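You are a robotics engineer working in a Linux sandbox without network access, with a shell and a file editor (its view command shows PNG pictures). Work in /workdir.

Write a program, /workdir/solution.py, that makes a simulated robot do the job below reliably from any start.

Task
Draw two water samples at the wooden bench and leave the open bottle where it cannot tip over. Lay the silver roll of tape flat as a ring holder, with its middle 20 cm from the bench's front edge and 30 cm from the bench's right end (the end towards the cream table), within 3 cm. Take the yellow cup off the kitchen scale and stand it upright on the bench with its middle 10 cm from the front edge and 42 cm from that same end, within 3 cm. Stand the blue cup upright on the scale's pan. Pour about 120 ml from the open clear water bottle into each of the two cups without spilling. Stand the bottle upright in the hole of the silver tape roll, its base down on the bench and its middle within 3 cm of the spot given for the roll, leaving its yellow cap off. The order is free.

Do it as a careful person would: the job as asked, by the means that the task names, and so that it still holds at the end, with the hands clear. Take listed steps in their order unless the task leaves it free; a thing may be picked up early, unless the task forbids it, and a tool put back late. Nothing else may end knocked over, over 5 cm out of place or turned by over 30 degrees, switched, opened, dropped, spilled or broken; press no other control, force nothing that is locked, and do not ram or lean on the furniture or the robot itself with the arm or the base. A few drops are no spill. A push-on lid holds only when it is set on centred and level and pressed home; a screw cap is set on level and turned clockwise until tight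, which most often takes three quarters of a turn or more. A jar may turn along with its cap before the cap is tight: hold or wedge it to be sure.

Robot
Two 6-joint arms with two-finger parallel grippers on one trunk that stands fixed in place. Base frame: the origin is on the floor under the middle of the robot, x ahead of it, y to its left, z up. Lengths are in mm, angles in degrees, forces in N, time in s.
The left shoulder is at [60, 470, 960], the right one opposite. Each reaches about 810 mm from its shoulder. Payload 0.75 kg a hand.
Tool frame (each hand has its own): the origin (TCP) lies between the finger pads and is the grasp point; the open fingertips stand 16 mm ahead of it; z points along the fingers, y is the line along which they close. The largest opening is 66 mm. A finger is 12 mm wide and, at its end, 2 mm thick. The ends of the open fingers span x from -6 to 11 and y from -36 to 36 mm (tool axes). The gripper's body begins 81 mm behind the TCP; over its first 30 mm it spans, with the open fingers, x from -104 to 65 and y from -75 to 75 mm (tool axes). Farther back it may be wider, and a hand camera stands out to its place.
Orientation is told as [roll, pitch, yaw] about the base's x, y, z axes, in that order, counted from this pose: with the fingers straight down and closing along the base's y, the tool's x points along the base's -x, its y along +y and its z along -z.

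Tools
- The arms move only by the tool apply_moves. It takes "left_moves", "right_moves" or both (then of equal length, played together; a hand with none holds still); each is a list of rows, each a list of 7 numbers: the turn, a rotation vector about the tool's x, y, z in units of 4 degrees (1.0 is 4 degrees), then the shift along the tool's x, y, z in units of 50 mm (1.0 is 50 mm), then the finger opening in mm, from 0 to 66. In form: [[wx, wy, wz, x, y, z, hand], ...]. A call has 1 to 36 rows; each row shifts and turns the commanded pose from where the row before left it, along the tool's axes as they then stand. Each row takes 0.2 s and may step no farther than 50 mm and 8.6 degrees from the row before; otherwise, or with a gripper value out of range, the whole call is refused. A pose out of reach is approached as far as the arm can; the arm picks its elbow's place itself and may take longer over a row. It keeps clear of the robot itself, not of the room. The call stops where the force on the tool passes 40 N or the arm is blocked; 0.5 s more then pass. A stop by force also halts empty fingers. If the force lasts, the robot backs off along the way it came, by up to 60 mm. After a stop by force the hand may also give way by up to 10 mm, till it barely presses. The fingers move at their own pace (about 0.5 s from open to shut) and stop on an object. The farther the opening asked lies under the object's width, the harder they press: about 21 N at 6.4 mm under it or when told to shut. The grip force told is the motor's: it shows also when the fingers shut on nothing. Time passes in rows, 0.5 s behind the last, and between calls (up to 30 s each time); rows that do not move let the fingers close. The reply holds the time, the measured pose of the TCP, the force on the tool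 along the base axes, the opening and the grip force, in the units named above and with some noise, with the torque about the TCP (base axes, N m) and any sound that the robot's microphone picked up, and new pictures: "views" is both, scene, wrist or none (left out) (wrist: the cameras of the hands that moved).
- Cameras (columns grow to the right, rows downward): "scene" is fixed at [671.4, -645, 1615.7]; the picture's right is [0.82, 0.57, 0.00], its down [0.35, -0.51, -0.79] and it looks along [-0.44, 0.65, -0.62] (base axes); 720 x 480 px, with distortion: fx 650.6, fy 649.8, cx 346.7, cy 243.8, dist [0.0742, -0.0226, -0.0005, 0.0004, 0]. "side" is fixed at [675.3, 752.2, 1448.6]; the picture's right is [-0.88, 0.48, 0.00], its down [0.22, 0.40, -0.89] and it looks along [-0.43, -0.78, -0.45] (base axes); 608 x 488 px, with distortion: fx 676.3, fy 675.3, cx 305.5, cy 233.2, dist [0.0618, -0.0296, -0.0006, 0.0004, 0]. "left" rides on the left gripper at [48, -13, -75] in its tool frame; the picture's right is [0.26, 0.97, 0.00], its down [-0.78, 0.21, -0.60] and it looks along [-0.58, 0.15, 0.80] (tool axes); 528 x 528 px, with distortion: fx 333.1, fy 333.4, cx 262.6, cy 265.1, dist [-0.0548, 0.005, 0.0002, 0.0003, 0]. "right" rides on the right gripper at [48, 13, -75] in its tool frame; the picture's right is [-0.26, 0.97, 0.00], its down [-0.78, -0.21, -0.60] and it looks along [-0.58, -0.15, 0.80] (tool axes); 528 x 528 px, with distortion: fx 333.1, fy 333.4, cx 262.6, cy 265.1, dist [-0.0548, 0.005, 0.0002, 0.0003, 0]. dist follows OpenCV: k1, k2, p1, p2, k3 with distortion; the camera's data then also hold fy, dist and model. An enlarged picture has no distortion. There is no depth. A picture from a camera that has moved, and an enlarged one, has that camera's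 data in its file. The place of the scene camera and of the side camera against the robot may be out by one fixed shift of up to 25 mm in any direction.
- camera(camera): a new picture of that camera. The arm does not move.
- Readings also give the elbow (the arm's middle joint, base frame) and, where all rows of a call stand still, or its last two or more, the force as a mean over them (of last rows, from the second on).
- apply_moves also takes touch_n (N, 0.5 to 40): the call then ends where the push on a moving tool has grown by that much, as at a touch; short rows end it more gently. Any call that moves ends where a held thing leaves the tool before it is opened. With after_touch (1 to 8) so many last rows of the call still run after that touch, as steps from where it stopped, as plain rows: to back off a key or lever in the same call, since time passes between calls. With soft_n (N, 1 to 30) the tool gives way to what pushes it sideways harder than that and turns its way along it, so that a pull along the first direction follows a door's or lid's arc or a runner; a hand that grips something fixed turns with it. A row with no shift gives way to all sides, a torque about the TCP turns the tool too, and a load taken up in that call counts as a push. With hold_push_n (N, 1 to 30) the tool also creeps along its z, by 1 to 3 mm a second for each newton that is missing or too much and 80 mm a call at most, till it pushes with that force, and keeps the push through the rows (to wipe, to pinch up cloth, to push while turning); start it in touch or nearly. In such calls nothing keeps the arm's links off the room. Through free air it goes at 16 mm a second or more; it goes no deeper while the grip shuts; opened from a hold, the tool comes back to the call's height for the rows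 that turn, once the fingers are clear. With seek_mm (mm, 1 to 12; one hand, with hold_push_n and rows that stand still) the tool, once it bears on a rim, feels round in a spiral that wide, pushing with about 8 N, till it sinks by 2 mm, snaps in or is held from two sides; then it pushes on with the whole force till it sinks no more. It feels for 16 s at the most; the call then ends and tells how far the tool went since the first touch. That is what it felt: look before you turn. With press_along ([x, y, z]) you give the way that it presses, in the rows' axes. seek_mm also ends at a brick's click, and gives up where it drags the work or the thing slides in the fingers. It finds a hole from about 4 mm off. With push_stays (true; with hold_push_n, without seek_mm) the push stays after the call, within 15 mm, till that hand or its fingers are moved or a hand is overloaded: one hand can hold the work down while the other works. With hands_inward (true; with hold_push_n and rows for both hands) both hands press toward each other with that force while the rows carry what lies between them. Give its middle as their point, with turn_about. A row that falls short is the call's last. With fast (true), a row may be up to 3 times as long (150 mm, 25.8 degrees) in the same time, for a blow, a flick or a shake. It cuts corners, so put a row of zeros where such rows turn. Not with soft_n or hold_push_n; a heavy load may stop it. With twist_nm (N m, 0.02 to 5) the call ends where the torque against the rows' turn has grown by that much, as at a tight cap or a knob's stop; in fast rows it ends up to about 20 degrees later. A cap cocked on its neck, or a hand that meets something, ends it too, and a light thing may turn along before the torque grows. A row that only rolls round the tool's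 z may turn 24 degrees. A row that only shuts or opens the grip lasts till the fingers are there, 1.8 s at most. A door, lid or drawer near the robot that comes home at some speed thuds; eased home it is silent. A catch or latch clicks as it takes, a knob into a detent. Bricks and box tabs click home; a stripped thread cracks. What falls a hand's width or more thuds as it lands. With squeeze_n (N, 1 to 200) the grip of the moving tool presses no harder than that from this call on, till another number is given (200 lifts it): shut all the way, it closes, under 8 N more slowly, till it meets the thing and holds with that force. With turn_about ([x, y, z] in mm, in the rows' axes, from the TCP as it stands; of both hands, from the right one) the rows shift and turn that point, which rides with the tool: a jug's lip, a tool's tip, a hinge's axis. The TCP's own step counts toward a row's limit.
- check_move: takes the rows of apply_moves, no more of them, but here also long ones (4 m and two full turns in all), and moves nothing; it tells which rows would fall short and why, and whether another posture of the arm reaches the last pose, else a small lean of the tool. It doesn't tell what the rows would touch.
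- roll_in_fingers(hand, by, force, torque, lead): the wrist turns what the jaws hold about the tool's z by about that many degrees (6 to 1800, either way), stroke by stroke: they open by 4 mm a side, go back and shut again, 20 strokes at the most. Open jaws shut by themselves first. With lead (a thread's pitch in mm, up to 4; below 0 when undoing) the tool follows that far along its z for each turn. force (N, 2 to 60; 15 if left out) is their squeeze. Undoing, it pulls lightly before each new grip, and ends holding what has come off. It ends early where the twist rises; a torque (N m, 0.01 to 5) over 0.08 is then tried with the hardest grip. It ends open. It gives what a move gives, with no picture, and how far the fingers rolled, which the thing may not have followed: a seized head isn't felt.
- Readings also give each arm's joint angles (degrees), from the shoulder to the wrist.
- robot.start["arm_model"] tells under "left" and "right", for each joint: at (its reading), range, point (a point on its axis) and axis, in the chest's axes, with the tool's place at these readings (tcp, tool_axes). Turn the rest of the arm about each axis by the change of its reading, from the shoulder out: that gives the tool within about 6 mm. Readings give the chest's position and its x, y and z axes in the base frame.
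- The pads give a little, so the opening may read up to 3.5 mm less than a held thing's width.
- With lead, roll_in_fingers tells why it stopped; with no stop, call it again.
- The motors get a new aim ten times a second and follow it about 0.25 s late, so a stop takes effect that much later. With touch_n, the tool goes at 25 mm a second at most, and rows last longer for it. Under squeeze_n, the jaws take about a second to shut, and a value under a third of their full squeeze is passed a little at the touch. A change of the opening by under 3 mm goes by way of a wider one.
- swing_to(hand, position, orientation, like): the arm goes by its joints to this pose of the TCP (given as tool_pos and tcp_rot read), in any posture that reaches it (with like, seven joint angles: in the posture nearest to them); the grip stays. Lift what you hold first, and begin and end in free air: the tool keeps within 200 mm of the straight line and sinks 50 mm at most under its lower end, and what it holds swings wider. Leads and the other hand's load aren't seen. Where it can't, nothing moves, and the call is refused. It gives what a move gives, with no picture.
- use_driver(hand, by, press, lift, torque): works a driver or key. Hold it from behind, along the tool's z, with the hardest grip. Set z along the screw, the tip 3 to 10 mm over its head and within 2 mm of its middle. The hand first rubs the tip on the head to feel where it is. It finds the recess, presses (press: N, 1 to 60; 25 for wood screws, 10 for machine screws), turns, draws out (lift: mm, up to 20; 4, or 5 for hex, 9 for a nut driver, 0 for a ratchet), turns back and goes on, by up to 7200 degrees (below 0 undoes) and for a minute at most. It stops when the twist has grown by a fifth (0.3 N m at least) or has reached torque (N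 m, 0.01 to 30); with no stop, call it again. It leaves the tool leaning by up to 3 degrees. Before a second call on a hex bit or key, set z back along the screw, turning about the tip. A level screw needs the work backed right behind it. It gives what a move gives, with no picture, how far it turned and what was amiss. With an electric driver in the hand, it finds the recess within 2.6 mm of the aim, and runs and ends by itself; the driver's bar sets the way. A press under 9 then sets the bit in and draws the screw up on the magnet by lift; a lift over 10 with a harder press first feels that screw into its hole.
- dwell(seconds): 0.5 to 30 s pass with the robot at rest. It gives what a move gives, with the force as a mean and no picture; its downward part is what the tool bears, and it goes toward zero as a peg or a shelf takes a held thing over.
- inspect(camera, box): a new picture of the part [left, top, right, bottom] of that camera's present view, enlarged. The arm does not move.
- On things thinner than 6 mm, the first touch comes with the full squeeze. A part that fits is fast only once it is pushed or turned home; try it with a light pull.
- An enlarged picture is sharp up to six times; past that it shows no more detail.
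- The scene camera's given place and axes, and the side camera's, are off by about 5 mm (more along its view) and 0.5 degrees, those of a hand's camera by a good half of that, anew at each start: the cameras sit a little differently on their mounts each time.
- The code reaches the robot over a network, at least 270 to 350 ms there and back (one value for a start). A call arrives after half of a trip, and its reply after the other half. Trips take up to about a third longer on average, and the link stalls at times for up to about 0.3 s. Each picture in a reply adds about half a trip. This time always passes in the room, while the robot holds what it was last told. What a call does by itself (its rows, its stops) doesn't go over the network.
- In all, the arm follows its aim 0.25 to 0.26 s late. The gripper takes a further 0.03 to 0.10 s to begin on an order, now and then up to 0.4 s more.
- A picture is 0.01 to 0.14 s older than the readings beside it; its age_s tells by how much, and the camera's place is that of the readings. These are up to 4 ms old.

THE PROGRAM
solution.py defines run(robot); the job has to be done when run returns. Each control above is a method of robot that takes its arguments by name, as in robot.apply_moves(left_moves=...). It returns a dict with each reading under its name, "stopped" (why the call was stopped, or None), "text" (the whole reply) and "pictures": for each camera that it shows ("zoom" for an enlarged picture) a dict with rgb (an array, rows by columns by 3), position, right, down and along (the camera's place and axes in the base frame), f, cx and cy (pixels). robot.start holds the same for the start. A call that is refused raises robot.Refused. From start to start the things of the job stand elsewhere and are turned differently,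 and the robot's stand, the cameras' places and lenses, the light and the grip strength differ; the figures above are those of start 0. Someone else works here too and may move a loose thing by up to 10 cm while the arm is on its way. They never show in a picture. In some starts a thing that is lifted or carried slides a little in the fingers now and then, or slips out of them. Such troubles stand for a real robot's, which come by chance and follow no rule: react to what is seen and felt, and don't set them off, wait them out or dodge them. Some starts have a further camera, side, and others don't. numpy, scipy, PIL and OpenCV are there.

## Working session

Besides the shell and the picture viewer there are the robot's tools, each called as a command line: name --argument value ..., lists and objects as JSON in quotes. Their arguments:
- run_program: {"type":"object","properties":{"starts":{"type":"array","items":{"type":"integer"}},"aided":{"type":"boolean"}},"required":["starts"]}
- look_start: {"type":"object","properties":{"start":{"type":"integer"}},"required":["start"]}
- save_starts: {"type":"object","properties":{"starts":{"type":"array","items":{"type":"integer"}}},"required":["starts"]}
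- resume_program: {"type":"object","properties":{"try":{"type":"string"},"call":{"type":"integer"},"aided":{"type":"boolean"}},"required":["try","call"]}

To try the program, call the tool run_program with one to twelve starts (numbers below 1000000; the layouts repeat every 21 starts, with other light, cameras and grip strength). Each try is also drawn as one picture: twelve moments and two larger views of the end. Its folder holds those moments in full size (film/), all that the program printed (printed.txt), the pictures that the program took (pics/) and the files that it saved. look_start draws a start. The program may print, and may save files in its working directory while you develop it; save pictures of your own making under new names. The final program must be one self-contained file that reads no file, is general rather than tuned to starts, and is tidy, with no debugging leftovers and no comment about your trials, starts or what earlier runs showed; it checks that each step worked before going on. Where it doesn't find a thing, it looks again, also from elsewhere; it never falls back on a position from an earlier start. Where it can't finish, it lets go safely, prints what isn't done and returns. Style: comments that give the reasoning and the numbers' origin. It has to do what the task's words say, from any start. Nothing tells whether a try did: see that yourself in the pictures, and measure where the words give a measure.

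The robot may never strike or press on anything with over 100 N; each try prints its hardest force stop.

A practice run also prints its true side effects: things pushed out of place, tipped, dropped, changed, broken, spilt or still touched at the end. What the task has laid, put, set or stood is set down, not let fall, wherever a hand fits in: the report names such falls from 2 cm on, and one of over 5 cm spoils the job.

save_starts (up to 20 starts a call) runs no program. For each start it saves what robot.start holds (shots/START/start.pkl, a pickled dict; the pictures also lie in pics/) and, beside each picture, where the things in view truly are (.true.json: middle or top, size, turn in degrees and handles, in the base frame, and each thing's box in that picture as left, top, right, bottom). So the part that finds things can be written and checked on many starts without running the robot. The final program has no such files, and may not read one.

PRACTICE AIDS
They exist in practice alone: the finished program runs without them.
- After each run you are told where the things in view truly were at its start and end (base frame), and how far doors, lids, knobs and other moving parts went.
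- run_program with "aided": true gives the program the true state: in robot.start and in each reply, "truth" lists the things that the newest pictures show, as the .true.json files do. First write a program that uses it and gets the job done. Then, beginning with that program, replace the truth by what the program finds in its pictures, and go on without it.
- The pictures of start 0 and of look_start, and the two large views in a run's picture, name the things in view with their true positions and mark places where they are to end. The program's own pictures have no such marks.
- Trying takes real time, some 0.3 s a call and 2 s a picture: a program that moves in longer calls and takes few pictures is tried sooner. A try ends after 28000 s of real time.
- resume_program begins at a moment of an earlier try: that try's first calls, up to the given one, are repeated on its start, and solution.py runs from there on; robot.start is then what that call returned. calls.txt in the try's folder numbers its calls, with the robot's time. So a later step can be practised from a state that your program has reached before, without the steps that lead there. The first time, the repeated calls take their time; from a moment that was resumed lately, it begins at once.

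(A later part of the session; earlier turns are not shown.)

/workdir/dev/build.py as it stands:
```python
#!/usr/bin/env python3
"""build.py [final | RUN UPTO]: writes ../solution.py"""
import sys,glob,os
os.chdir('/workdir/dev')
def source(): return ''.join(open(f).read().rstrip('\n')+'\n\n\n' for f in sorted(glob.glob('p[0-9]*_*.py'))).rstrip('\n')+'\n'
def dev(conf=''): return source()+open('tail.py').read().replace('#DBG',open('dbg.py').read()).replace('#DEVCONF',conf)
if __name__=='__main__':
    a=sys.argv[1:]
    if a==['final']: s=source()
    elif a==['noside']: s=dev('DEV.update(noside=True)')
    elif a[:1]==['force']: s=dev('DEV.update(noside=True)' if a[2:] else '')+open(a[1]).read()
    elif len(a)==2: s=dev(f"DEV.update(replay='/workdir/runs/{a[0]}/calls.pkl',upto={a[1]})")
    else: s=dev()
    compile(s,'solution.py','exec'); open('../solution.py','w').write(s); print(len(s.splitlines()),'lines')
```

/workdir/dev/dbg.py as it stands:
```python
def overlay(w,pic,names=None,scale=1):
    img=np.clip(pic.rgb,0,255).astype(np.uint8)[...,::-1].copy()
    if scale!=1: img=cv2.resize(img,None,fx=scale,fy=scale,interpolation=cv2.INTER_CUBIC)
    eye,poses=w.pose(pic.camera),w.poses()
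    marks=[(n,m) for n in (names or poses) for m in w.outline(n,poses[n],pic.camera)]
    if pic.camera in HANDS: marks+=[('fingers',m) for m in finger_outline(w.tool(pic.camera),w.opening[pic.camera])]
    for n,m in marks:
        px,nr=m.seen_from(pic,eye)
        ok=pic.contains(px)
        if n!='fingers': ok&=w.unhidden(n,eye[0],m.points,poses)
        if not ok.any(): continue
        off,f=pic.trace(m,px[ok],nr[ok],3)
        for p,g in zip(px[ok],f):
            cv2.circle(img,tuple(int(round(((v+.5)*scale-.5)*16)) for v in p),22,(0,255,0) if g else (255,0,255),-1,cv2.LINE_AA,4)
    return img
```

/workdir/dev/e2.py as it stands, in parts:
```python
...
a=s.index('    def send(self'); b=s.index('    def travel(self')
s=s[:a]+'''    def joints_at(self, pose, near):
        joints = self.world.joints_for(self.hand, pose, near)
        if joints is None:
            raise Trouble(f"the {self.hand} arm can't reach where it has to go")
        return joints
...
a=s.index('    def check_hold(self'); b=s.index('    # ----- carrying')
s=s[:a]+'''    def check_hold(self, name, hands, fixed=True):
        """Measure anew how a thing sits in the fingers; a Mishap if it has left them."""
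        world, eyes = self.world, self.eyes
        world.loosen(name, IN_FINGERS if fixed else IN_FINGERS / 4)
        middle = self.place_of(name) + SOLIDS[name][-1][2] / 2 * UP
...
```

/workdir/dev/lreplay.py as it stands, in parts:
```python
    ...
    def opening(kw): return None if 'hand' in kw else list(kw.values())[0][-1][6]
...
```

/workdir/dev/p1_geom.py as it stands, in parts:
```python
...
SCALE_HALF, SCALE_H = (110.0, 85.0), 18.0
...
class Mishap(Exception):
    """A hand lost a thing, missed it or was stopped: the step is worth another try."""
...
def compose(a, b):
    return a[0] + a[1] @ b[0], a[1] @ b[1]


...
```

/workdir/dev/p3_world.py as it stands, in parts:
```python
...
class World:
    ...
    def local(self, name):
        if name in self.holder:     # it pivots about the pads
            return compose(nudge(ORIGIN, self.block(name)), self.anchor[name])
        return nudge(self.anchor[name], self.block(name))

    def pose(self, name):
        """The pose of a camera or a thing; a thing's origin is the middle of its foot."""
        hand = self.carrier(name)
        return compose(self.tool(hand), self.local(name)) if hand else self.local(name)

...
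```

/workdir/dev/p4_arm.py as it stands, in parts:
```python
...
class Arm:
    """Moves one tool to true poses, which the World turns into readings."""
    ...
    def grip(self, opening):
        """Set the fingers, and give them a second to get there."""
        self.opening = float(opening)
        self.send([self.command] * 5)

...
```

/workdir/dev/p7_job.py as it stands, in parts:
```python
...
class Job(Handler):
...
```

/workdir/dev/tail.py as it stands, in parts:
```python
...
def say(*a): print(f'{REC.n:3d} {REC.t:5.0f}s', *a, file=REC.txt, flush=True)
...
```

run_program --starts '[523,524,525,526,528,529,530,531,532,542,548,557]'

```text
start 523: the program ran to its end; ended at 475 s after 253 calls; force stops 0; side effects: none; picture: runs/034_start523/film.png
truly, at the start (base frame, mm): duct tape middle [330.0, -170.0, 924.0], turned 105.0 degrees; side bench top top [573.0, 300.0, 900.0], turned -90.0 degrees; plastic cup middle [448.0, 120.0, 968.0], turned -90.0 degrees; plastic cup middle [290.0, 90.0, 950.0], turned -90.0 degrees; kitchen scale pan top [468.0, 120.0, 918.0], turned -90.0 degrees; full water bottle middle [495.0, -22.0, 1006.0], turned -158.0 degrees; force gauge power button middle [313.0, 441.0, 942.0], slid to -0.0 (shut 0.0, open 2.0); force gauge anvil middle [406.0, 423.0, 961.0], slid to -0.0 (shut 0.0, open 12.0); force gauge zero button middle [317.0, 391.0, 942.0], slid to -0.0 (shut 0.0, open 2.0); force gauge middle [370.0, 420.0, 924.0], turned -86.0 degrees; rechargeable cell middle [371.0, 245.0, 905.0], turned -86.0 degrees; rechargeable cell middle [416.0, 245.0, 905.0], turned -97.0 degrees; bolt middle [540.0, 360.0, 909.0], turned -80.0 degrees; lid middle [300.0, 200.0, 906.0], turned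 -90.0 degrees; microfibre cloth middle [391.0, 749.0, 903.0]; bolt middle [585.0, 340.0, 909.0], turned 20.0 degrees
truly, at the end (base frame, mm): duct tape middle [450.0, -150.0, 924.0], turned 100.0 degrees; side bench top top [573.0, 300.0, 900.0], turned -90.0 degrees; plastic cup middle [349.0, -31.0, 950.0], turned -101.0 degrees; plastic cup middle [469.0, 117.0, 968.0], turned -70.0 degrees; kitchen scale pan top [468.0, 120.0, 918.0], turned -90.0 degrees; full water bottle middle [449.0, -151.0, 1006.0], turned -148.0 degrees; force gauge zero button middle [317.0, 391.0, 942.0], slid to -0.0 (shut 0.0, open 2.0); force gauge middle [370.0, 420.0, 924.0], turned -86.0 degrees; rechargeable cell middle [371.0, 245.0, 905.0], turned -86.0 degrees; rechargeable cell middle [416.0, 245.0, 905.0], turned -97.0 degrees; bolt middle [540.0, 360.0, 909.0], turned -80.0 degrees; lid middle [300.0, 200.0, 906.0], turned -90.0 degrees; microfibre cloth middle [391.0, 749.0, 903.0]; bolt middle [585.0, 340.0, 909.0], turned 20.0 degrees; sponge middle [620.0, 459.0, 916.0]; nut middle [585.0, 275.0, 904.0], turned 70.0 degrees
truly, parts that move: force gauge power button slides from 0 (shut) to 2 (open) mm: -0 at the start, -0 to -0 on the way, -0 at the end; force gauge anvil slides from 0 (shut) to 12 (open) mm: -0 at the start, -0 to -0 on the way, -0 at the end; force gauge zero button slides from 0 (shut) to 2 (open) mm: -0 at the start, -0 to -0 on the way, -0 at the end; kitchen scale tare button slides from 0 (shut) to 2 (open) mm: -0 at the start, -0 to -0 on the way, -0 at the end; spray bottle trigger turns from 0 (shut) to 20 (open) degrees: -0 at the start, -0 to -0 on the way, -0 at the end; cell charger front contact spring slides from 0 (shut) to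 5 (open) mm: -0 at the start, -0 to -0 on the way, -0 at the end; cell charger back contact spring slides from 0 (shut) to 5 (open) mm: -0 at the start, -0 to -0 on the way, -0 at the end
The yellow cup holds 124 ml.
Going back a step: the blue cup is not where it was.
The blue cup holds 123 ml.
The job is done.

start 524: the program ran to its end; ended at 444 s after 240 calls; force stops 0; side effects: none; picture: runs/034_start524/film.png
truly, at the start (base frame, mm): duct tape middle [401.0, -148.0, 924.0], turned -89.0 degrees; plastic cup middle [498.0, 120.0, 968.0], turned -90.0 degrees; plastic cup middle [338.0, 101.0, 950.0], turned 4.0 degrees; kitchen scale pan top [518.0, 120.0, 918.0], turned -90.0 degrees; full water bottle middle [506.0, -18.0, 1006.0], turned -103.0 degrees; force gauge power button middle [363.0, 441.0, 942.0], slid to -0.0 (shut 0.0, open 2.0); force gauge zero button middle [367.0, 391.0, 942.0], slid to -0.0 (shut 0.0, open 2.0); force gauge anvil middle [456.0, 423.0, 961.0], slid to -0.0 (shut 0.0, open 12.0); force gauge middle [420.0, 420.0, 924.0], turned -86.0 degrees; rechargeable cell middle [421.0, 245.0, 905.0], turned -86.0 degrees; lid middle [350.0, 200.0, 906.0], turned -90.0 degrees; rechargeable cell middle [466.0, 245.0, 905.0], turned -97.0 degrees; bolt middle [590.0, 360.0, 909.0], turned -80.0 degrees; microfibre cloth middle [441.0, 749.0, 903.0]; bolt middle [635.0, 340.0, 909.0], turned 20.0 degrees; sponge middle [670.0, 459.0, 916.0]
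truly, at the end (base frame, mm): duct tape middle [502.0, -151.0, 924.0], turned -95.0 degrees; plastic cup middle [400.0, -33.0, 950.0], turned -100.0 degrees; plastic cup middle [521.0, 117.0, 968.0], turned 24.0 degrees; kitchen scale pan top [518.0, 120.0, 918.0], turned -90.0 degrees; full water bottle middle [503.0, -151.0, 1006.0], turned -113.0 degrees; force gauge power button middle [363.0, 441.0, 942.0], slid to -0.0 (shut 0.0, open 2.0); force gauge zero button middle [367.0, 391.0, 942.0], slid to -0.0 (shut 0.0, open 2.0); force gauge anvil middle [456.0, 423.0, 961.0], slid to -0.0 (shut 0.0, open 12.0); force gauge middle [420.0, 420.0, 924.0], turned -86.0 degrees; rechargeable cell middle [421.0, 245.0, 905.0], turned -86.0 degrees; lid middle [350.0, 200.0, 906.0], turned -90.0 degrees; rechargeable cell middle [466.0, 245.0, 905.0], turned -97.0 degrees; bolt middle [590.0, 360.0, 909.0], turned -80.0 degrees; nut middle [590.0, 295.0, 904.0], turned -30.0 degrees; bolt middle [635.0, 340.0, 909.0], turned 20.0 degrees; sponge middle [670.0, 459.0, 916.0]
truly, parts that move: force gauge power button slides from 0 (shut) to 2 (open) mm: -0 at the start, -0 to -0 on the way, -0 at the end; force gauge zero button slides from 0 (shut) to 2 (open) mm: -0 at the start, -0 to -0 on the way, -0 at the end; force gauge anvil slides from 0 (shut) to 12 (open) mm: -0 at the start, -0 to -0 on the way, -0 at the end; kitchen scale tare button slides from 0 (shut) to 2 (open) mm: -0 at the start, -0 to -0 on the way, -0 at the end; right side bench drawer slides from 0 (shut) to 415 (open) mm: 0 at the start, 0 to 0 on the way, 0 at the end; spray bottle trigger turns from 0 (shut) to 20 (open) degrees: -0 at the start, -0 to -0 on the way, -0 at the end;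 cell charger front contact spring slides from 0 (shut) to 5 (open) mm: -0 at the start, -0 to -0 on the way, -0 at the end; cell charger back contact spring slides from 0 (shut) to 5 (open) mm: -0 at the start, -0 to -0 on the way, -0 at the end
The yellow cup holds 120 ml.
The blue cup holds 115 ml.
The job is done.

start 525: the program ran to its end; ended at 431 s after 239 calls; force stops 0; side effects: none; picture: runs/034_start525/film.png
truly, at the start (base frame, mm): duct tape middle [395.0, -160.0, 924.0], turned -2.0 degrees; side bench top top [623.0, 300.0, 900.0], turned -90.0 degrees; plastic cup middle [498.0, 120.0, 968.0], turned -90.0 degrees; plastic cup middle [340.0, 90.0, 950.0], turned -90.0 degrees; kitchen scale pan top [518.0, 120.0, 918.0], turned -90.0 degrees; full water bottle middle [539.0, -36.0, 1006.0], turned 60.0 degrees; force gauge power button middle [363.0, 441.0, 942.0], slid to -0.0 (shut 0.0, open 2.0); force gauge zero button middle [367.0, 391.0, 942.0], slid to -0.0 (shut 0.0, open 2.0); force gauge anvil middle [456.0, 423.0, 961.0], slid to -0.0 (shut 0.0, open 12.0); force gauge middle [420.0, 420.0, 924.0], turned -86.0 degrees; rechargeable cell middle [421.0, 245.0, 905.0], turned -86.0 degrees; lid middle [350.0, 200.0, 906.0], turned -90.0 degrees; rechargeable cell middle [466.0, 245.0, 905.0], turned -97.0 degrees; bolt middle [590.0, 360.0, 909.0], turned -80.0 degrees; microfibre cloth middle [441.0, 749.0, 903.0]; nut middle [590.0, 295.0, 904.0], turned -30.0 degrees
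truly, at the end (base frame, mm): duct tape middle [498.0, -151.0, 924.0], turned -9.0 degrees; side bench top top [623.0, 300.0, 900.0], turned -90.0 degrees; plastic cup middle [401.0, -32.0, 950.0], turned -101.0 degrees; plastic cup middle [520.0, 117.0, 968.0], turned -67.0 degrees; kitchen scale pan top [518.0, 120.0, 918.0], turned -90.0 degrees; full water bottle middle [496.0, -151.0, 1006.0], turned 70.0 degrees; force gauge power button middle [363.0, 441.0, 942.0], slid to -0.0 (shut 0.0, open 2.0); force gauge zero button middle [367.0, 391.0, 942.0], slid to -0.0 (shut 0.0, open 2.0); force gauge anvil middle [456.0, 423.0, 961.0], slid to -0.0 (shut 0.0, open 12.0); force gauge middle [420.0, 420.0, 924.0], turned -86.0 degrees; rechargeable cell middle [421.0, 245.0, 905.0], turned -86.0 degrees; lid middle [350.0, 200.0, 906.0], turned -90.0 degrees; rechargeable cell middle [466.0, 245.0, 905.0], turned -97.0 degrees; bolt middle [590.0, 360.0, 909.0], turned -80.0 degrees; microfibre cloth middle [441.0, 749.0, 903.0]; nut middle [590.0, 295.0, 904.0], turned -30.0 degrees
truly, parts that move: force gauge power button slides from 0 (shut) to 2 (open) mm: -0 at the start, -0 to -0 on the way, -0 at the end; force gauge zero button slides from 0 (shut) to 2 (open) mm: -0 at the start, -0 to -0 on the way, -0 at the end; force gauge anvil slides from 0 (shut) to 12 (open) mm: -0 at the start, -0 to -0 on the way, -0 at the end; kitchen scale tare button slides from 0 (shut) to 2 (open) mm: -0 at the start, -0 to -0 on the way, -0 at the end; cell charger front contact spring slides from 0 (shut) to 5 (open) mm: -0 at the start, -0 to -0 on the way, -0 at the end; cell charger back contact spring slides from 0 (shut) to 5 (open) mm: -0 at the start, -0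 to -0 on the way, -0 at the end; spray bottle trigger turns from 0 (shut) to 20 (open) degrees: -0 at the start, -0 to -0 on the way, -0 at the end
The yellow cup holds 119 ml.
The blue cup holds 118 ml.
The job is done.

start 526: the program ran to its end; ended at 408 s after 224 calls; force stops 0; side effects: none; picture: runs/034_start526/film.png
truly, at the start (base frame, mm): duct tape middle [362.0, -178.0, 924.0], turned 93.0 degrees; side bench top top [623.0, 300.0, 900.0], turned -90.0 degrees; plastic cup middle [498.0, 120.0, 968.0], turned -90.0 degrees; plastic cup middle [340.0, 90.0, 950.0], turned -90.0 degrees; kitchen scale pan top [518.0, 120.0, 918.0], turned -90.0 degrees; full water bottle middle [546.0, -25.0, 1006.0], turned -165.0 degrees; force gauge power button middle [363.0, 441.0, 942.0], slid to -0.0 (shut 0.0, open 2.0); force gauge zero button middle [367.0, 391.0, 942.0], slid to -0.0 (shut 0.0, open 2.0); force gauge anvil middle [456.0, 423.0, 961.0], slid to -0.0 (shut 0.0, open 12.0); force gauge middle [420.0, 420.0, 924.0], turned -86.0 degrees; rechargeable cell middle [421.0, 245.0, 905.0], turned -86.0 degrees; lid middle [350.0, 200.0, 906.0], turned -90.0 degrees; rechargeable cell middle [466.0, 245.0, 905.0], turned -97.0 degrees; bolt middle [590.0, 360.0, 909.0], turned -80.0 degrees; microfibre cloth middle [441.0, 749.0, 903.0]; nut middle [590.0, 295.0, 904.0], turned -30.0 degrees
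truly, at the end (base frame, mm): duct tape middle [500.0, -151.0, 924.0], turned 84.0 degrees; side bench top top [623.0, 300.0, 900.0], turned -90.0 degrees; plastic cup middle [401.0, -26.0, 950.0], turned -100.0 degrees; plastic cup middle [519.0, 120.0, 968.0], turned -67.0 degrees; kitchen scale pan top [518.0, 120.0, 918.0], turned -90.0 degrees; full water bottle middle [499.0, -151.0, 1006.0], turned -164.0 degrees; force gauge power button middle [363.0, 441.0, 942.0], slid to -0.0 (shut 0.0, open 2.0); force gauge zero button middle [367.0, 391.0, 942.0], slid to -0.0 (shut 0.0, open 2.0); force gauge anvil middle [456.0, 423.0, 961.0], slid to -0.0 (shut 0.0, open 12.0); force gauge middle [420.0, 420.0, 924.0], turned -86.0 degrees; rechargeable cell middle [421.0, 245.0, 905.0], turned -86.0 degrees; lid middle [350.0, 200.0, 906.0], turned -90.0 degrees; rechargeable cell middle [466.0, 245.0, 905.0], turned -97.0 degrees; bolt middle [590.0, 360.0, 909.0], turned -80.0 degrees; microfibre cloth middle [441.0, 749.0, 903.0]; nut middle [590.0, 295.0, 904.0], turned -30.0 degrees
truly, parts that move: force gauge power button slides from 0 (shut) to 2 (open) mm: -0 at the start, -0 to -0 on the way, -0 at the end; force gauge zero button slides from 0 (shut) to 2 (open) mm: -0 at the start, -0 to -0 on the way, -0 at the end; force gauge anvil slides from 0 (shut) to 12 (open) mm: -0 at the start, -0 to -0 on the way, -0 at the end; kitchen scale tare button slides from 0 (shut) to 2 (open) mm: -0 at the start, -0 to -0 on the way, -0 at the end; cell charger front contact spring slides from 0 (shut) to 5 (open) mm: -0 at the start, -0 to -0 on the way, -0 at the end; cell charger back contact spring slides from 0 (shut) to 5 (open) mm: -0 at the start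, -0 to -0 on the way, -0 at the end; spray bottle trigger turns from 0 (shut) to 20 (open) degrees: -0 at the start, -0 to -0 on the way, -0 at the end
The yellow cup holds 119 ml.
The blue cup holds 115 ml.
The job is done.

start 528: the program ran to its end; ended at 441 s after 232 calls; force stops 0; side effects: none; picture: runs/034_start528/film.png
truly, at the start (base frame, mm): duct tape middle [323.0, -190.0, 924.0], turned -28.0 degrees; side bench top top [573.0, 250.0, 900.0], turned -90.0 degrees; plastic cup middle [448.0, 70.0, 968.0], turned -90.0 degrees; plastic cup middle [290.0, 40.0, 950.0], turned -90.0 degrees; kitchen scale pan top [468.0, 70.0, 918.0], turned -90.0 degrees; full water bottle middle [493.0, -69.0, 1006.0], turned -71.0 degrees; force gauge power button middle [313.0, 391.0, 942.0], slid to -0.0 (shut 0.0, open 2.0); force gauge anvil middle [406.0, 373.0, 961.0], slid to -0.0 (shut 0.0, open 12.0); force gauge zero button middle [317.0, 341.0, 942.0], slid to -0.0 (shut 0.0, open 2.0); force gauge middle [370.0, 370.0, 924.0], turned -86.0 degrees; microfibre cloth middle [391.0, 699.0, 903.0]; bolt middle [540.0, 310.0, 909.0], turned -80.0 degrees; rechargeable cell middle [371.0, 195.0, 905.0], turned -86.0 degrees; rechargeable cell middle [416.0, 195.0, 905.0], turned -97.0 degrees; lid middle [300.0, 150.0, 906.0], turned -90.0 degrees; sponge middle [620.0, 409.0, 916.0]
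truly, at the end (base frame, mm): duct tape middle [448.0, -200.0, 924.0], turned -39.0 degrees; side bench top top [573.0, 250.0, 900.0], turned -90.0 degrees; plastic cup middle [350.0, -79.0, 950.0], turned -99.0 degrees; plastic cup middle [469.0, 69.0, 968.0], turned -69.0 degrees; kitchen scale pan top [468.0, 70.0, 918.0], turned -90.0 degrees; full water bottle middle [447.0, -199.0, 1006.0], turned -71.0 degrees; force gauge power button middle [313.0, 391.0, 942.0], slid to -0.0 (shut 0.0, open 2.0); force gauge anvil middle [406.0, 373.0, 961.0], slid to -0.0 (shut 0.0, open 12.0); force gauge zero button middle [317.0, 341.0, 942.0], slid to -0.0 (shut 0.0, open 2.0); force gauge middle [370.0, 370.0, 924.0], turned -86.0 degrees; microfibre cloth middle [391.0, 699.0, 903.0]; bolt middle [540.0, 310.0, 909.0], turned -80.0 degrees; rechargeable cell middle [371.0, 195.0, 905.0], turned -86.0 degrees; rechargeable cell middle [416.0, 195.0, 905.0], turned -97.0 degrees; lid middle [300.0, 150.0, 906.0], turned -90.0 degrees; sponge middle [620.0, 409.0, 916.0]
truly, parts that move: force gauge power button slides from 0 (shut) to 2 (open) mm: -0 at the start, -0 to -0 on the way, -0 at the end; force gauge anvil slides from 0 (shut) to 12 (open) mm: -0 at the start, -0 to -0 on the way, -0 at the end; force gauge zero button slides from 0 (shut) to 2 (open) mm: -0 at the start, -0 to -0 on the way, -0 at the end; kitchen scale tare button slides from 0 (shut) to 2 (open) mm: -0 at the start, -0 to -0 on the way, -0 at the end; right side bench drawer slides from 0 (shut) to 415 (open) mm: 0 at the start, 0 to 0 on the way, 0 at the end; cell charger front contact spring slides from 0 (shut) to 5 (open) mm: -0 at the start, -0 to -0 on the way, -0 at the end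; cell charger back contact spring slides from 0 (shut) to 5 (open) mm: -0 at the start, -0 to -0 on the way, -0 at the end; spray bottle trigger turns from 0 (shut) to 20 (open) degrees: -0 at the start, -0 to -0 on the way, -0 at the end
The yellow cup holds 121 ml.
The blue cup holds 121 ml.
The job is done.

start 529: the program ran to its end; ended at 448 s after 237 calls; force stops 0; side effects: none; picture: runs/034_start529/film.png
truly, at the start (base frame, mm): duct tape middle [292.0, -217.0, 924.0], turned 94.0 degrees; side bench top top [573.0, 250.0, 900.0], turned -90.0 degrees; plastic cup middle [448.0, 70.0, 968.0], turned -90.0 degrees; plastic cup middle [290.0, 40.0, 950.0], turned -90.0 degrees; kitchen scale pan top [468.0, 70.0, 918.0], turned -90.0 degrees; full water bottle middle [496.0, -65.0, 1006.0], turned 173.0 degrees; force gauge power button middle [313.0, 391.0, 942.0], slid to -0.0 (shut 0.0, open 2.0); force gauge anvil middle [406.0, 373.0, 961.0], slid to -0.0 (shut 0.0, open 12.0); force gauge zero button middle [317.0, 341.0, 942.0], slid to -0.0 (shut 0.0, open 2.0); force gauge middle [370.0, 370.0, 924.0], turned -86.0 degrees; microfibre cloth middle [391.0, 699.0, 903.0]; bolt middle [540.0, 310.0, 909.0], turned -80.0 degrees; rechargeable cell middle [371.0, 195.0, 905.0], turned -86.0 degrees; rechargeable cell middle [416.0, 195.0, 905.0], turned -97.0 degrees; sponge middle [620.0, 409.0, 916.0]; lid middle [300.0, 150.0, 906.0], turned -90.0 degrees
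truly, at the end (base frame, mm): duct tape middle [448.0, -200.0, 924.0], turned 81.0 degrees; side bench top top [573.0, 250.0, 900.0], turned -90.0 degrees; plastic cup middle [352.0, -83.0, 950.0], turned -90.0 degrees; plastic cup middle [470.0, 69.0, 968.0], turned -68.0 degrees; kitchen scale pan top [468.0, 70.0, 918.0], turned -90.0 degrees; full water bottle middle [447.0, -199.0, 1006.0], turned 173.0 degrees; force gauge power button middle [313.0, 391.0, 942.0], slid to -0.0 (shut 0.0, open 2.0); force gauge anvil middle [406.0, 373.0, 961.0], slid to -0.0 (shut 0.0, open 12.0); force gauge zero button middle [317.0, 341.0, 942.0], slid to -0.0 (shut 0.0, open 2.0); force gauge middle [370.0, 370.0, 924.0], turned -86.0 degrees; rechargeable cell middle [371.0, 195.0, 905.0], turned -86.0 degrees; bolt middle [540.0, 310.0, 909.0], turned -80.0 degrees; rechargeable cell middle [416.0, 195.0, 905.0], turned -97.0 degrees; lid middle [300.0, 150.0, 906.0], turned -90.0 degrees; nut middle [540.0, 245.0, 904.0], turned -30.0 degrees; bolt middle [585.0, 290.0, 909.0], turned 20.0 degrees
truly, parts that move: force gauge power button slides from 0 (shut) to 2 (open) mm: -0 at the start, -0 to -0 on the way, -0 at the end; force gauge anvil slides from 0 (shut) to 12 (open) mm: -0 at the start, -0 to -0 on the way, -0 at the end; force gauge zero button slides from 0 (shut) to 2 (open) mm: -0 at the start, -0 to -0 on the way, -0 at the end; kitchen scale tare button slides from 0 (shut) to 2 (open) mm: -0 at the start, -0 to -0 on the way, -0 at the end; cell charger front contact spring slides from 0 (shut) to 5 (open) mm: -0 at the start, -0 to -0 on the way, -0 at the end; cell charger back contact spring slides from 0 (shut) to 5 (open) mm: -0 at the start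, -0 to -0 on the way, -0 at the end; spray bottle trigger turns from 0 (shut) to 20 (open) degrees: -0 at the start, -0 to -0 on the way, -0 at the end
The yellow cup holds 121 ml.
The blue cup holds 114 ml.
The job is done.

start 530: the program ran to its end; ended at 488 s after 265 calls; force stops 0; side effects: none; picture: runs/034_start530/film.png
truly, at the start (base frame, mm): duct tape middle [388.0, -164.0, 924.0], turned -80.0 degrees; side bench top top [623.0, 300.0, 900.0], turned -90.0 degrees; plastic cup middle [498.0, 120.0, 968.0], turned -90.0 degrees; plastic cup middle [340.0, 78.0, 950.0], turned -92.0 degrees; kitchen scale pan top [518.0, 120.0, 918.0], turned -90.0 degrees; full water bottle middle [545.0, -30.0, 1006.0], turned 96.0 degrees; force gauge power button middle [363.0, 441.0, 942.0], slid to -0.0 (shut 0.0, open 2.0); force gauge zero button middle [367.0, 391.0, 942.0], slid to -0.0 (shut 0.0, open 2.0); force gauge anvil middle [456.0, 423.0, 961.0], slid to -0.0 (shut 0.0, open 12.0); force gauge middle [420.0, 420.0, 924.0], turned -86.0 degrees; rechargeable cell middle [421.0, 245.0, 905.0], turned -86.0 degrees; lid middle [350.0, 200.0, 906.0], turned -90.0 degrees; rechargeable cell middle [466.0, 245.0, 905.0], turned -97.0 degrees; bolt middle [590.0, 360.0, 909.0], turned -80.0 degrees; microfibre cloth middle [441.0, 749.0, 903.0]; nut middle [590.0, 295.0, 904.0], turned -30.0 degrees
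truly, at the end (base frame, mm): duct tape middle [498.0, -149.0, 924.0], turned -79.0 degrees; side bench top top [623.0, 300.0, 900.0], turned -90.0 degrees; plastic cup middle [400.0, -32.0, 950.0], turned -103.0 degrees; plastic cup middle [522.0, 119.0, 968.0], turned -63.0 degrees; kitchen scale pan top [518.0, 120.0, 918.0], turned -90.0 degrees; full water bottle middle [498.0, -149.0, 1006.0], turned 101.0 degrees; force gauge power button middle [363.0, 441.0, 942.0], slid to -0.0 (shut 0.0, open 2.0); force gauge zero button middle [367.0, 391.0, 942.0], slid to -0.0 (shut 0.0, open 2.0); force gauge anvil middle [456.0, 423.0, 961.0], slid to -0.0 (shut 0.0, open 12.0); force gauge middle [420.0, 420.0, 924.0], turned -86.0 degrees; rechargeable cell middle [421.0, 245.0, 905.0], turned -86.0 degrees; lid middle [350.0, 200.0, 906.0], turned -90.0 degrees; rechargeable cell middle [466.0, 245.0, 905.0], turned -97.0 degrees; bolt middle [590.0, 360.0, 909.0], turned -80.0 degrees; microfibre cloth middle [441.0, 749.0, 903.0]; nut middle [590.0, 295.0, 904.0], turned -30.0 degrees
truly, parts that move: force gauge power button slides from 0 (shut) to 2 (open) mm: -0 at the start, -0 to -0 on the way, -0 at the end; force gauge zero button slides from 0 (shut) to 2 (open) mm: -0 at the start, -0 to -0 on the way, -0 at the end; force gauge anvil slides from 0 (shut) to 12 (open) mm: -0 at the start, -0 to -0 on the way, -0 at the end; kitchen scale tare button slides from 0 (shut) to 2 (open) mm: -0 at the start, -0 to -0 on the way, -0 at the end; right side bench drawer slides from 0 (shut) to 415 (open) mm: 0 at the start, 0 to 0 on the way, 0 at the end; cell charger front contact spring slides from 0 (shut) to 5 (open) mm: -0 at the start, -0 to -0 on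 the way, -0 at the end; cell charger back contact spring slides from 0 (shut) to 5 (open) mm: -0 at the start, -0 to -0 on the way, -0 at the end; spray bottle trigger turns from 0 (shut) to 20 (open) degrees: -0 at the start, -0 to -0 on the way, -0 at the end
Going back a step: the roll is not where it was.
Going back a step: the bottle has slipped.
The yellow cup holds 116 ml.
The blue cup holds 119 ml.
The job is done.

start 531: the program ran to its end; ended at 440 s after 239 calls; force stops 0; side effects: none; picture: runs/034_start531/film.png
truly, at the start (base frame, mm): duct tape middle [372.0, -224.0, 924.0], turned -10.0 degrees; side bench top top [623.0, 250.0, 900.0], turned -90.0 degrees; plastic cup middle [498.0, 70.0, 968.0], turned -90.0 degrees; plastic cup middle [331.0, 29.0, 950.0], turned 101.0 degrees; kitchen scale pan top [518.0, 70.0, 918.0], turned -90.0 degrees; full water bottle middle [543.0, -77.0, 1006.0], turned 119.0 degrees; force gauge power button middle [363.0, 391.0, 942.0], slid to -0.0 (shut 0.0, open 2.0); force gauge zero button middle [367.0, 341.0, 942.0], slid to -0.0 (shut 0.0, open 2.0); force gauge anvil middle [456.0, 373.0, 961.0], slid to -0.0 (shut 0.0, open 12.0); force gauge middle [420.0, 370.0, 924.0], turned -86.0 degrees; microfibre cloth middle [441.0, 699.0, 903.0]; rechargeable cell middle [421.0, 195.0, 905.0], turned -86.0 degrees; rechargeable cell middle [466.0, 195.0, 905.0], turned -97.0 degrees; lid middle [350.0, 150.0, 906.0], turned -90.0 degrees; bolt middle [590.0, 310.0, 909.0], turned -80.0 degrees; sponge middle [670.0, 409.0, 916.0]
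truly, at the end (base frame, mm): duct tape middle [502.0, -199.0, 924.0], turned -13.0 degrees; side bench top top [623.0, 250.0, 900.0], turned -90.0 degrees; plastic cup middle [405.0, -73.0, 950.0], turned -96.0 degrees; plastic cup middle [517.0, 67.0, 968.0], turned 123.0 degrees; kitchen scale pan top [518.0, 70.0, 918.0], turned -90.0 degrees; full water bottle middle [502.0, -199.0, 1006.0], turned 119.0 degrees; force gauge anvil middle [456.0, 373.0, 961.0], slid to -0.0 (shut 0.0, open 12.0); force gauge middle [420.0, 370.0, 924.0], turned -86.0 degrees; rechargeable cell middle [421.0, 195.0, 905.0], turned -86.0 degrees; lid middle [350.0, 150.0, 906.0], turned -90.0 degrees; rechargeable cell middle [466.0, 195.0, 905.0], turned -97.0 degrees; bolt middle [590.0, 310.0, 909.0], turned -80.0 degrees; nut middle [590.0, 245.0, 904.0], turned -30.0 degrees; sponge middle [670.0, 409.0, 916.0]; bolt middle [635.0, 290.0, 909.0], turned 20.0 degrees
truly, parts that move: force gauge power button slides from 0 (shut) to 2 (open) mm: -0 at the start, -0 to -0 on the way, -0 at the end; force gauge zero button slides from 0 (shut) to 2 (open) mm: -0 at the start, -0 to -0 on the way, -0 at the end; force gauge anvil slides from 0 (shut) to 12 (open) mm: -0 at the start, -0 to -0 on the way, -0 at the end; kitchen scale tare button slides from 0 (shut) to 2 (open) mm: -0 at the start, -0 to -0 on the way, -0 at the end; spray bottle trigger turns from 0 (shut) to 20 (open) degrees: -0 at the start, -0 to -0 on the way, -0 at the end; right side bench drawer slides from 0 (shut) to 415 (open) mm: 0 at the start, 0 to 0 on the way, 0 at the end; cell charger front contact spring slides from 0 (shut) to 5 (open) mm: -0 at the start, -0 to -0 on the way, -0 at the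 end; cell charger back contact spring slides from 0 (shut) to 5 (open) mm: -0 at the start, -0 to -0 on the way, -0 at the end
The yellow cup holds 123 ml.
The blue cup holds 118 ml.
The job is done.

start 532: the program ran to its end; ended at 437 s after 237 calls; force stops 0; side effects: none; picture: runs/034_start532/film.png
truly, at the start (base frame, mm): duct tape middle [413.0, -209.0, 924.0], turned -171.0 degrees; side bench top top [623.0, 250.0, 900.0], turned -90.0 degrees; plastic cup middle [498.0, 70.0, 968.0], turned -90.0 degrees; plastic cup middle [336.0, 36.0, 950.0], turned -1.0 degrees; kitchen scale pan top [518.0, 70.0, 918.0], turned -90.0 degrees; full water bottle middle [538.0, -78.0, 1006.0], turned 25.0 degrees; force gauge power button middle [363.0, 391.0, 942.0], slid to -0.0 (shut 0.0, open 2.0); force gauge zero button middle [367.0, 341.0, 942.0], slid to -0.0 (shut 0.0, open 2.0); force gauge anvil middle [456.0, 373.0, 961.0], slid to -0.0 (shut 0.0, open 12.0); force gauge middle [420.0, 370.0, 924.0], turned -86.0 degrees; microfibre cloth middle [441.0, 699.0, 903.0]; rechargeable cell middle [421.0, 195.0, 905.0], turned -86.0 degrees; lid middle [350.0, 150.0, 906.0], turned -90.0 degrees; rechargeable cell middle [466.0, 195.0, 905.0], turned -97.0 degrees; bolt middle [590.0, 310.0, 909.0], turned -80.0 degrees; left side bench drawer middle [496.0, 579.0, 778.0], slid to 0.0 (shut 0.0, open 415.0)
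truly, at the end (base frame, mm): duct tape middle [498.0, -199.0, 924.0], turned -169.0 degrees; side bench top top [623.0, 250.0, 900.0], turned -90.0 degrees; plastic cup middle [404.0, -76.0, 950.0], turned -103.0 degrees; plastic cup middle [520.0, 68.0, 968.0], turned 19.0 degrees; kitchen scale pan top [518.0, 70.0, 918.0], turned -90.0 degrees; full water bottle middle [492.0, -200.0, 1006.0], turned 41.0 degrees; force gauge power button middle [363.0, 391.0, 942.0], slid to -0.0 (shut 0.0, open 2.0); force gauge zero button middle [367.0, 341.0, 942.0], slid to -0.0 (shut 0.0, open 2.0); force gauge anvil middle [456.0, 373.0, 961.0], slid to -0.0 (shut 0.0, open 12.0); force gauge middle [420.0, 370.0, 924.0], turned -86.0 degrees; microfibre cloth middle [441.0, 699.0, 903.0]; rechargeable cell middle [421.0, 195.0, 905.0], turned -86.0 degrees; rechargeable cell middle [466.0, 195.0, 905.0], turned -97.0 degrees; lid middle [350.0, 150.0, 906.0], turned -90.0 degrees; bolt middle [590.0, 310.0, 909.0], turned -80.0 degrees; left side bench drawer middle [496.0, 579.0, 778.0], slid to 0.0 (shut 0.0, open 415.0)
truly, parts that move: force gauge power button slides from 0 (shut) to 2 (open) mm: -0 at the start, -0 to -0 on the way, -0 at the end; force gauge zero button slides from 0 (shut) to 2 (open) mm: -0 at the start, -0 to -0 on the way, -0 at the end; force gauge anvil slides from 0 (shut) to 12 (open) mm: -0 at the start, -0 to -0 on the way, -0 at the end; left side bench drawer slides from 0 (shut) to 415 (open) mm: 0 at the start, 0 to 0 on the way, 0 at the end; kitchen scale tare button slides from 0 (shut) to 2 (open) mm: -0 at the start, -0 to -0 on the way, -0 at the end; right side bench drawer slides from 0 (shut) to 415 (open) mm: 0 at the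 start, 0 to 0 on the way, 0 at the end; cell charger front contact spring slides from 0 (shut) to 5 (open) mm: -0 at the start, -0 to -0 on the way, -0 at the end; cell charger back contact spring slides from 0 (shut) to 5 (open) mm: -0 at the start, -0 to -0 on the way, -0 at the end
The yellow cup holds 117 ml.
The blue cup holds 122 ml.
The job is done.

start 542: the program ran to its end; ended at 448 s after 247 calls; force stops 0; side effects: none; picture: runs/034_start542/film.png
truly, at the start (base frame, mm): duct tape middle [383.0, -208.0, 924.0], turned -79.0 degrees; side bench top top [623.0, 250.0, 900.0], turned -90.0 degrees; plastic cup middle [498.0, 70.0, 968.0], turned -90.0 degrees; plastic cup middle [335.0, 28.0, 950.0], turned -90.0 degrees; kitchen scale pan top [518.0, 70.0, 918.0], turned -90.0 degrees; full water bottle middle [495.0, -76.0, 1006.0], turned 42.0 degrees; force gauge power button middle [363.0, 391.0, 942.0], slid to -0.0 (shut 0.0, open 2.0); force gauge zero button middle [367.0, 341.0, 942.0], slid to -0.0 (shut 0.0, open 2.0); force gauge anvil middle [456.0, 373.0, 961.0], slid to -0.0 (shut 0.0, open 12.0); force gauge middle [420.0, 370.0, 924.0], turned -86.0 degrees; microfibre cloth middle [441.0, 699.0, 903.0]; lid middle [350.0, 150.0, 906.0], turned -90.0 degrees; rechargeable cell middle [466.0, 195.0, 905.0], turned -97.0 degrees; bolt middle [590.0, 310.0, 909.0], turned -80.0 degrees; sponge middle [670.0, 409.0, 916.0]; nut middle [590.0, 245.0, 904.0], turned -30.0 degrees
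truly, at the end (base frame, mm): duct tape middle [500.0, -198.0, 924.0], turned -73.0 degrees; side bench top top [623.0, 250.0, 900.0], turned -90.0 degrees; plastic cup middle [404.0, -80.0, 950.0], turned -102.0 degrees; plastic cup middle [520.0, 67.0, 968.0], turned -68.0 degrees; kitchen scale pan top [518.0, 70.0, 918.0], turned -90.0 degrees; full water bottle middle [499.0, -199.0, 1006.0], turned 31.0 degrees; force gauge power button middle [363.0, 391.0, 942.0], slid to -0.0 (shut 0.0, open 2.0); force gauge zero button middle [367.0, 341.0, 942.0], slid to -0.0 (shut 0.0, open 2.0); force gauge anvil middle [456.0, 373.0, 961.0], slid to -0.0 (shut 0.0, open 12.0); force gauge middle [420.0, 370.0, 924.0], turned -86.0 degrees; microfibre cloth middle [441.0, 699.0, 903.0]; rechargeable cell middle [466.0, 195.0, 905.0], turned -97.0 degrees; bolt middle [590.0, 310.0, 909.0], turned -80.0 degrees; lid middle [350.0, 150.0, 906.0], turned -90.0 degrees; nut middle [590.0, 245.0, 904.0], turned -30.0 degrees
truly, parts that move: force gauge power button slides from 0 (shut) to 2 (open) mm: -0 at the start, -0 to -0 on the way, -0 at the end; force gauge zero button slides from 0 (shut) to 2 (open) mm: -0 at the start, -0 to -0 on the way, -0 at the end; force gauge anvil slides from 0 (shut) to 12 (open) mm: -0 at the start, -0 to -0 on the way, -0 at the end; kitchen scale tare button slides from 0 (shut) to 2 (open) mm: -0 at the start, -0 to -0 on the way, -0 at the end; spray bottle trigger turns from 0 (shut) to 20 (open) degrees: -0 at the start, -0 to -0 on the way, -0 at the end; cell charger front contact spring slides from 0 (shut) to 5 (open) mm: -0 at the start, -0 to -0 on the way, -0 at the end; cell charger back contact spring slides from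 0 (shut) to 5 (open) mm: -0 at the start, -0 to -0 on the way, -0 at the end
Going back a step: the roll is not where it was.
The yellow cup holds 118 ml.
The blue cup holds 119 ml.
The job is done.

start 548: the program ran to its end; ended at 421 s after 225 calls; force stops 0; side effects: none; picture: runs/034_start548/film.png
truly, at the start (base frame, mm): duct tape middle [371.0, -276.0, 924.0], turned -105.0 degrees; side bench top top [573.0, 200.0, 900.0], turned -90.0 degrees; plastic cup middle [448.0, 20.0, 968.0], turned -90.0 degrees; plastic cup middle [290.0, -10.0, 950.0], turned -90.0 degrees; kitchen scale pan top [468.0, 20.0, 918.0], turned -90.0 degrees; full water bottle middle [515.0, -131.0, 1006.0], turned 85.0 degrees; force gauge power button middle [313.0, 341.0, 942.0], slid to -0.0 (shut 0.0, open 2.0); force gauge anvil middle [406.0, 323.0, 961.0], slid to -0.0 (shut 0.0, open 12.0); force gauge zero button middle [317.0, 291.0, 942.0], slid to -0.0 (shut 0.0, open 2.0); force gauge middle [370.0, 320.0, 924.0], turned -86.0 degrees; microfibre cloth middle [391.0, 649.0, 903.0]; bolt middle [540.0, 260.0, 909.0], turned -80.0 degrees; left side bench drawer middle [446.0, 529.0, 778.0], slid to 0.0 (shut 0.0, open 415.0); sponge middle [620.0, 359.0, 916.0]; rechargeable cell middle [371.0, 145.0, 905.0], turned -86.0 degrees; rechargeable cell middle [416.0, 145.0, 905.0], turned -97.0 degrees
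truly, at the end (base frame, mm): duct tape middle [450.0, -249.0, 924.0], turned -106.0 degrees; side bench top top [573.0, 200.0, 900.0], turned -90.0 degrees; plastic cup middle [348.0, -127.0, 950.0], turned -111.0 degrees; plastic cup middle [469.0, 18.0, 968.0], turned -63.0 degrees; kitchen scale pan top [468.0, 20.0, 918.0], turned -90.0 degrees; full water bottle middle [448.0, -249.0, 1006.0], turned 94.0 degrees; force gauge power button middle [313.0, 341.0, 942.0], slid to -0.0 (shut 0.0, open 2.0); force gauge anvil middle [406.0, 323.0, 961.0], slid to -0.0 (shut 0.0, open 12.0); force gauge zero button middle [317.0, 291.0, 942.0], slid to -0.0 (shut 0.0, open 2.0); force gauge middle [370.0, 320.0, 924.0], turned -86.0 degrees; microfibre cloth middle [391.0, 649.0, 903.0]; bolt middle [540.0, 260.0, 909.0], turned -80.0 degrees; left side bench drawer middle [446.0, 529.0, 778.0], slid to 0.0 (shut 0.0, open 415.0); rechargeable cell middle [371.0, 145.0, 905.0], turned -86.0 degrees; sponge middle [620.0, 359.0, 916.0]; rechargeable cell middle [416.0, 145.0, 905.0], turned -97.0 degrees
truly, parts that move: force gauge power button slides from 0 (shut) to 2 (open) mm: -0 at the start, -0 to -0 on the way, -0 at the end; force gauge anvil slides from 0 (shut) to 12 (open) mm: -0 at the start, -0 to -0 on the way, -0 at the end; force gauge zero button slides from 0 (shut) to 2 (open) mm: -0 at the start, -0 to -0 on the way, -0 at the end; left side bench drawer slides from 0 (shut) to 415 (open) mm: 0 at the start, 0 to 0 on the way, 0 at the end; kitchen scale tare button slides from 0 (shut) to 2 (open) mm: -0 at the start, -0 to -0 on the way, -0 at the end; right side bench drawer slides from 0 (shut) to 415 (open) mm: 0 at the start, 0 to 0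 on the way, 0 at the end; cell charger front contact spring slides from 0 (shut) to 5 (open) mm: -0 at the start, -0 to -0 on the way, -0 at the end; cell charger back contact spring slides from 0 (shut) to 5 (open) mm: -0 at the start, -0 to -0 on the way, -0 at the end
The yellow cup holds 116 ml.
The blue cup holds 117 ml.
The job is done.

start 557: the program ran to its end; ended at 429 s after 237 calls; force stops 0; side effects: none; picture: runs/034_start557/film.png
truly, at the start (base frame, mm): duct tape middle [399.0, -196.0, 924.0], turned -10.0 degrees; side bench top top [623.0, 250.0, 900.0], turned -90.0 degrees; plastic cup middle [498.0, 70.0, 968.0], turned -90.0 degrees; plastic cup middle [328.0, 47.0, 950.0], turned -92.0 degrees; kitchen scale pan top [518.0, 70.0, 918.0], turned -90.0 degrees; full water bottle middle [544.0, -72.0, 1006.0], turned 81.0 degrees; force gauge power button middle [363.0, 391.0, 942.0], slid to -0.0 (shut 0.0, open 2.0); force gauge zero button middle [367.0, 341.0, 942.0], slid to -0.0 (shut 0.0, open 2.0); force gauge anvil middle [456.0, 373.0, 961.0], slid to -0.0 (shut 0.0, open 12.0); force gauge middle [420.0, 370.0, 924.0], turned -86.0 degrees; microfibre cloth middle [441.0, 699.0, 903.0]; rechargeable cell middle [421.0, 195.0, 905.0], turned -86.0 degrees; lid middle [350.0, 150.0, 906.0], turned -90.0 degrees; rechargeable cell middle [466.0, 195.0, 905.0], turned -97.0 degrees; bolt middle [590.0, 310.0, 909.0], turned -80.0 degrees; nut middle [590.0, 245.0, 904.0], turned -30.0 degrees
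truly, at the end (base frame, mm): duct tape middle [502.0, -198.0, 924.0], turned -15.0 degrees; side bench top top [623.0, 250.0, 900.0], turned -90.0 degrees; plastic cup middle [401.0, -80.0, 950.0], turned -103.0 degrees; plastic cup middle [520.0, 67.0, 968.0], turned -69.0 degrees; kitchen scale pan top [518.0, 70.0, 918.0], turned -90.0 degrees; full water bottle middle [501.0, -197.0, 1006.0], turned 80.0 degrees; force gauge zero button middle [367.0, 341.0, 942.0], slid to -0.0 (shut 0.0, open 2.0); force gauge anvil middle [456.0, 373.0, 961.0], slid to -0.0 (shut 0.0, open 12.0); force gauge middle [420.0, 370.0, 924.0], turned -86.0 degrees; rechargeable cell middle [421.0, 195.0, 905.0], turned -86.0 degrees; rechargeable cell middle [466.0, 195.0, 905.0], turned -97.0 degrees; lid middle [350.0, 150.0, 906.0], turned -90.0 degrees; nut middle [590.0, 245.0, 904.0], turned -30.0 degrees
truly, parts that move: force gauge power button slides from 0 (shut) to 2 (open) mm: -0 at the start, -0 to -0 on the way, -0 at the end; force gauge zero button slides from 0 (shut) to 2 (open) mm: -0 at the start, -0 to -0 on the way, -0 at the end; force gauge anvil slides from 0 (shut) to 12 (open) mm: -0 at the start, -0 to -0 on the way, -0 at the end; kitchen scale tare button slides from 0 (shut) to 2 (open) mm: -0 at the start, -0 to -0 on the way, -0 at the end; spray bottle trigger turns from 0 (shut) to 20 (open) degrees: -0 at the start, -0 to -0 on the way, -0 at the end; cell charger front contact spring slides from 0 (shut) to 5 (open) mm: -0 at the start, -0 to -0 on the way, -0 at the end; cell charger back contact spring slides from 0 (shut) to 5 (open) mm: -0 at the start, -0 to -0 on the way, -0 at the end
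The yellow cup holds 122 ml.
Going back a step: the blue cup is not where it was.
The blue cup holds 119 ml.
The job is done.
```

```bash
cd /workdir/dev; cat > force_e.py <<'E'

# forced: each of bottle, yellow, blue is let fall once in its first carry
_rng = np.random.default_rng()
_todo, _armed = {'bottle', 'yellow', 'blue'}, {}
_route = Job.route
def _forced_route(j, arm, end):
    name = j.engaged[arm.hand]
    if name in _todo:
        _todo.remove(name); _armed[arm.hand] = name
    return _route(j, arm, end)
Job.route = _forced_route
_send = Arm.send
def _forced_send(a, commands):
    name = _armed.pop(a.hand, None)
    if not name:
        return _send(a, commands)
    w = a.world
    def edge(c):
        foot = compose(c, w.local(name))[0] + a.pose()[0] - a.command[0]
        return (abs(foot - w.pose('scale')[0])[:2] - SCALE_HALF).max()
    ok = [i for i in range(3, len(commands) - 4) if name == 'bottle' or not -22 < edge(commands[i]) < 48]
    k = int(_rng.choice(ok))
    _send(a, commands[:k + 1])
    say('STAGED DROP', name, k, len(commands), w.pose(name)[0], round(edge(commands[k])))
    a.grip(66 if name == 'bottle' else 14); a.grip(0)
    if name == 'bottle' or w.opening[a.hand] > 1:
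        return _send(a, commands[k + 1:])
    raise Mishap(a.hand, 'the held thing left the tool (staged)')
Arm.send = _forced_send
E
python3 build.py force force_e.py
```

```text
2267 lines
```

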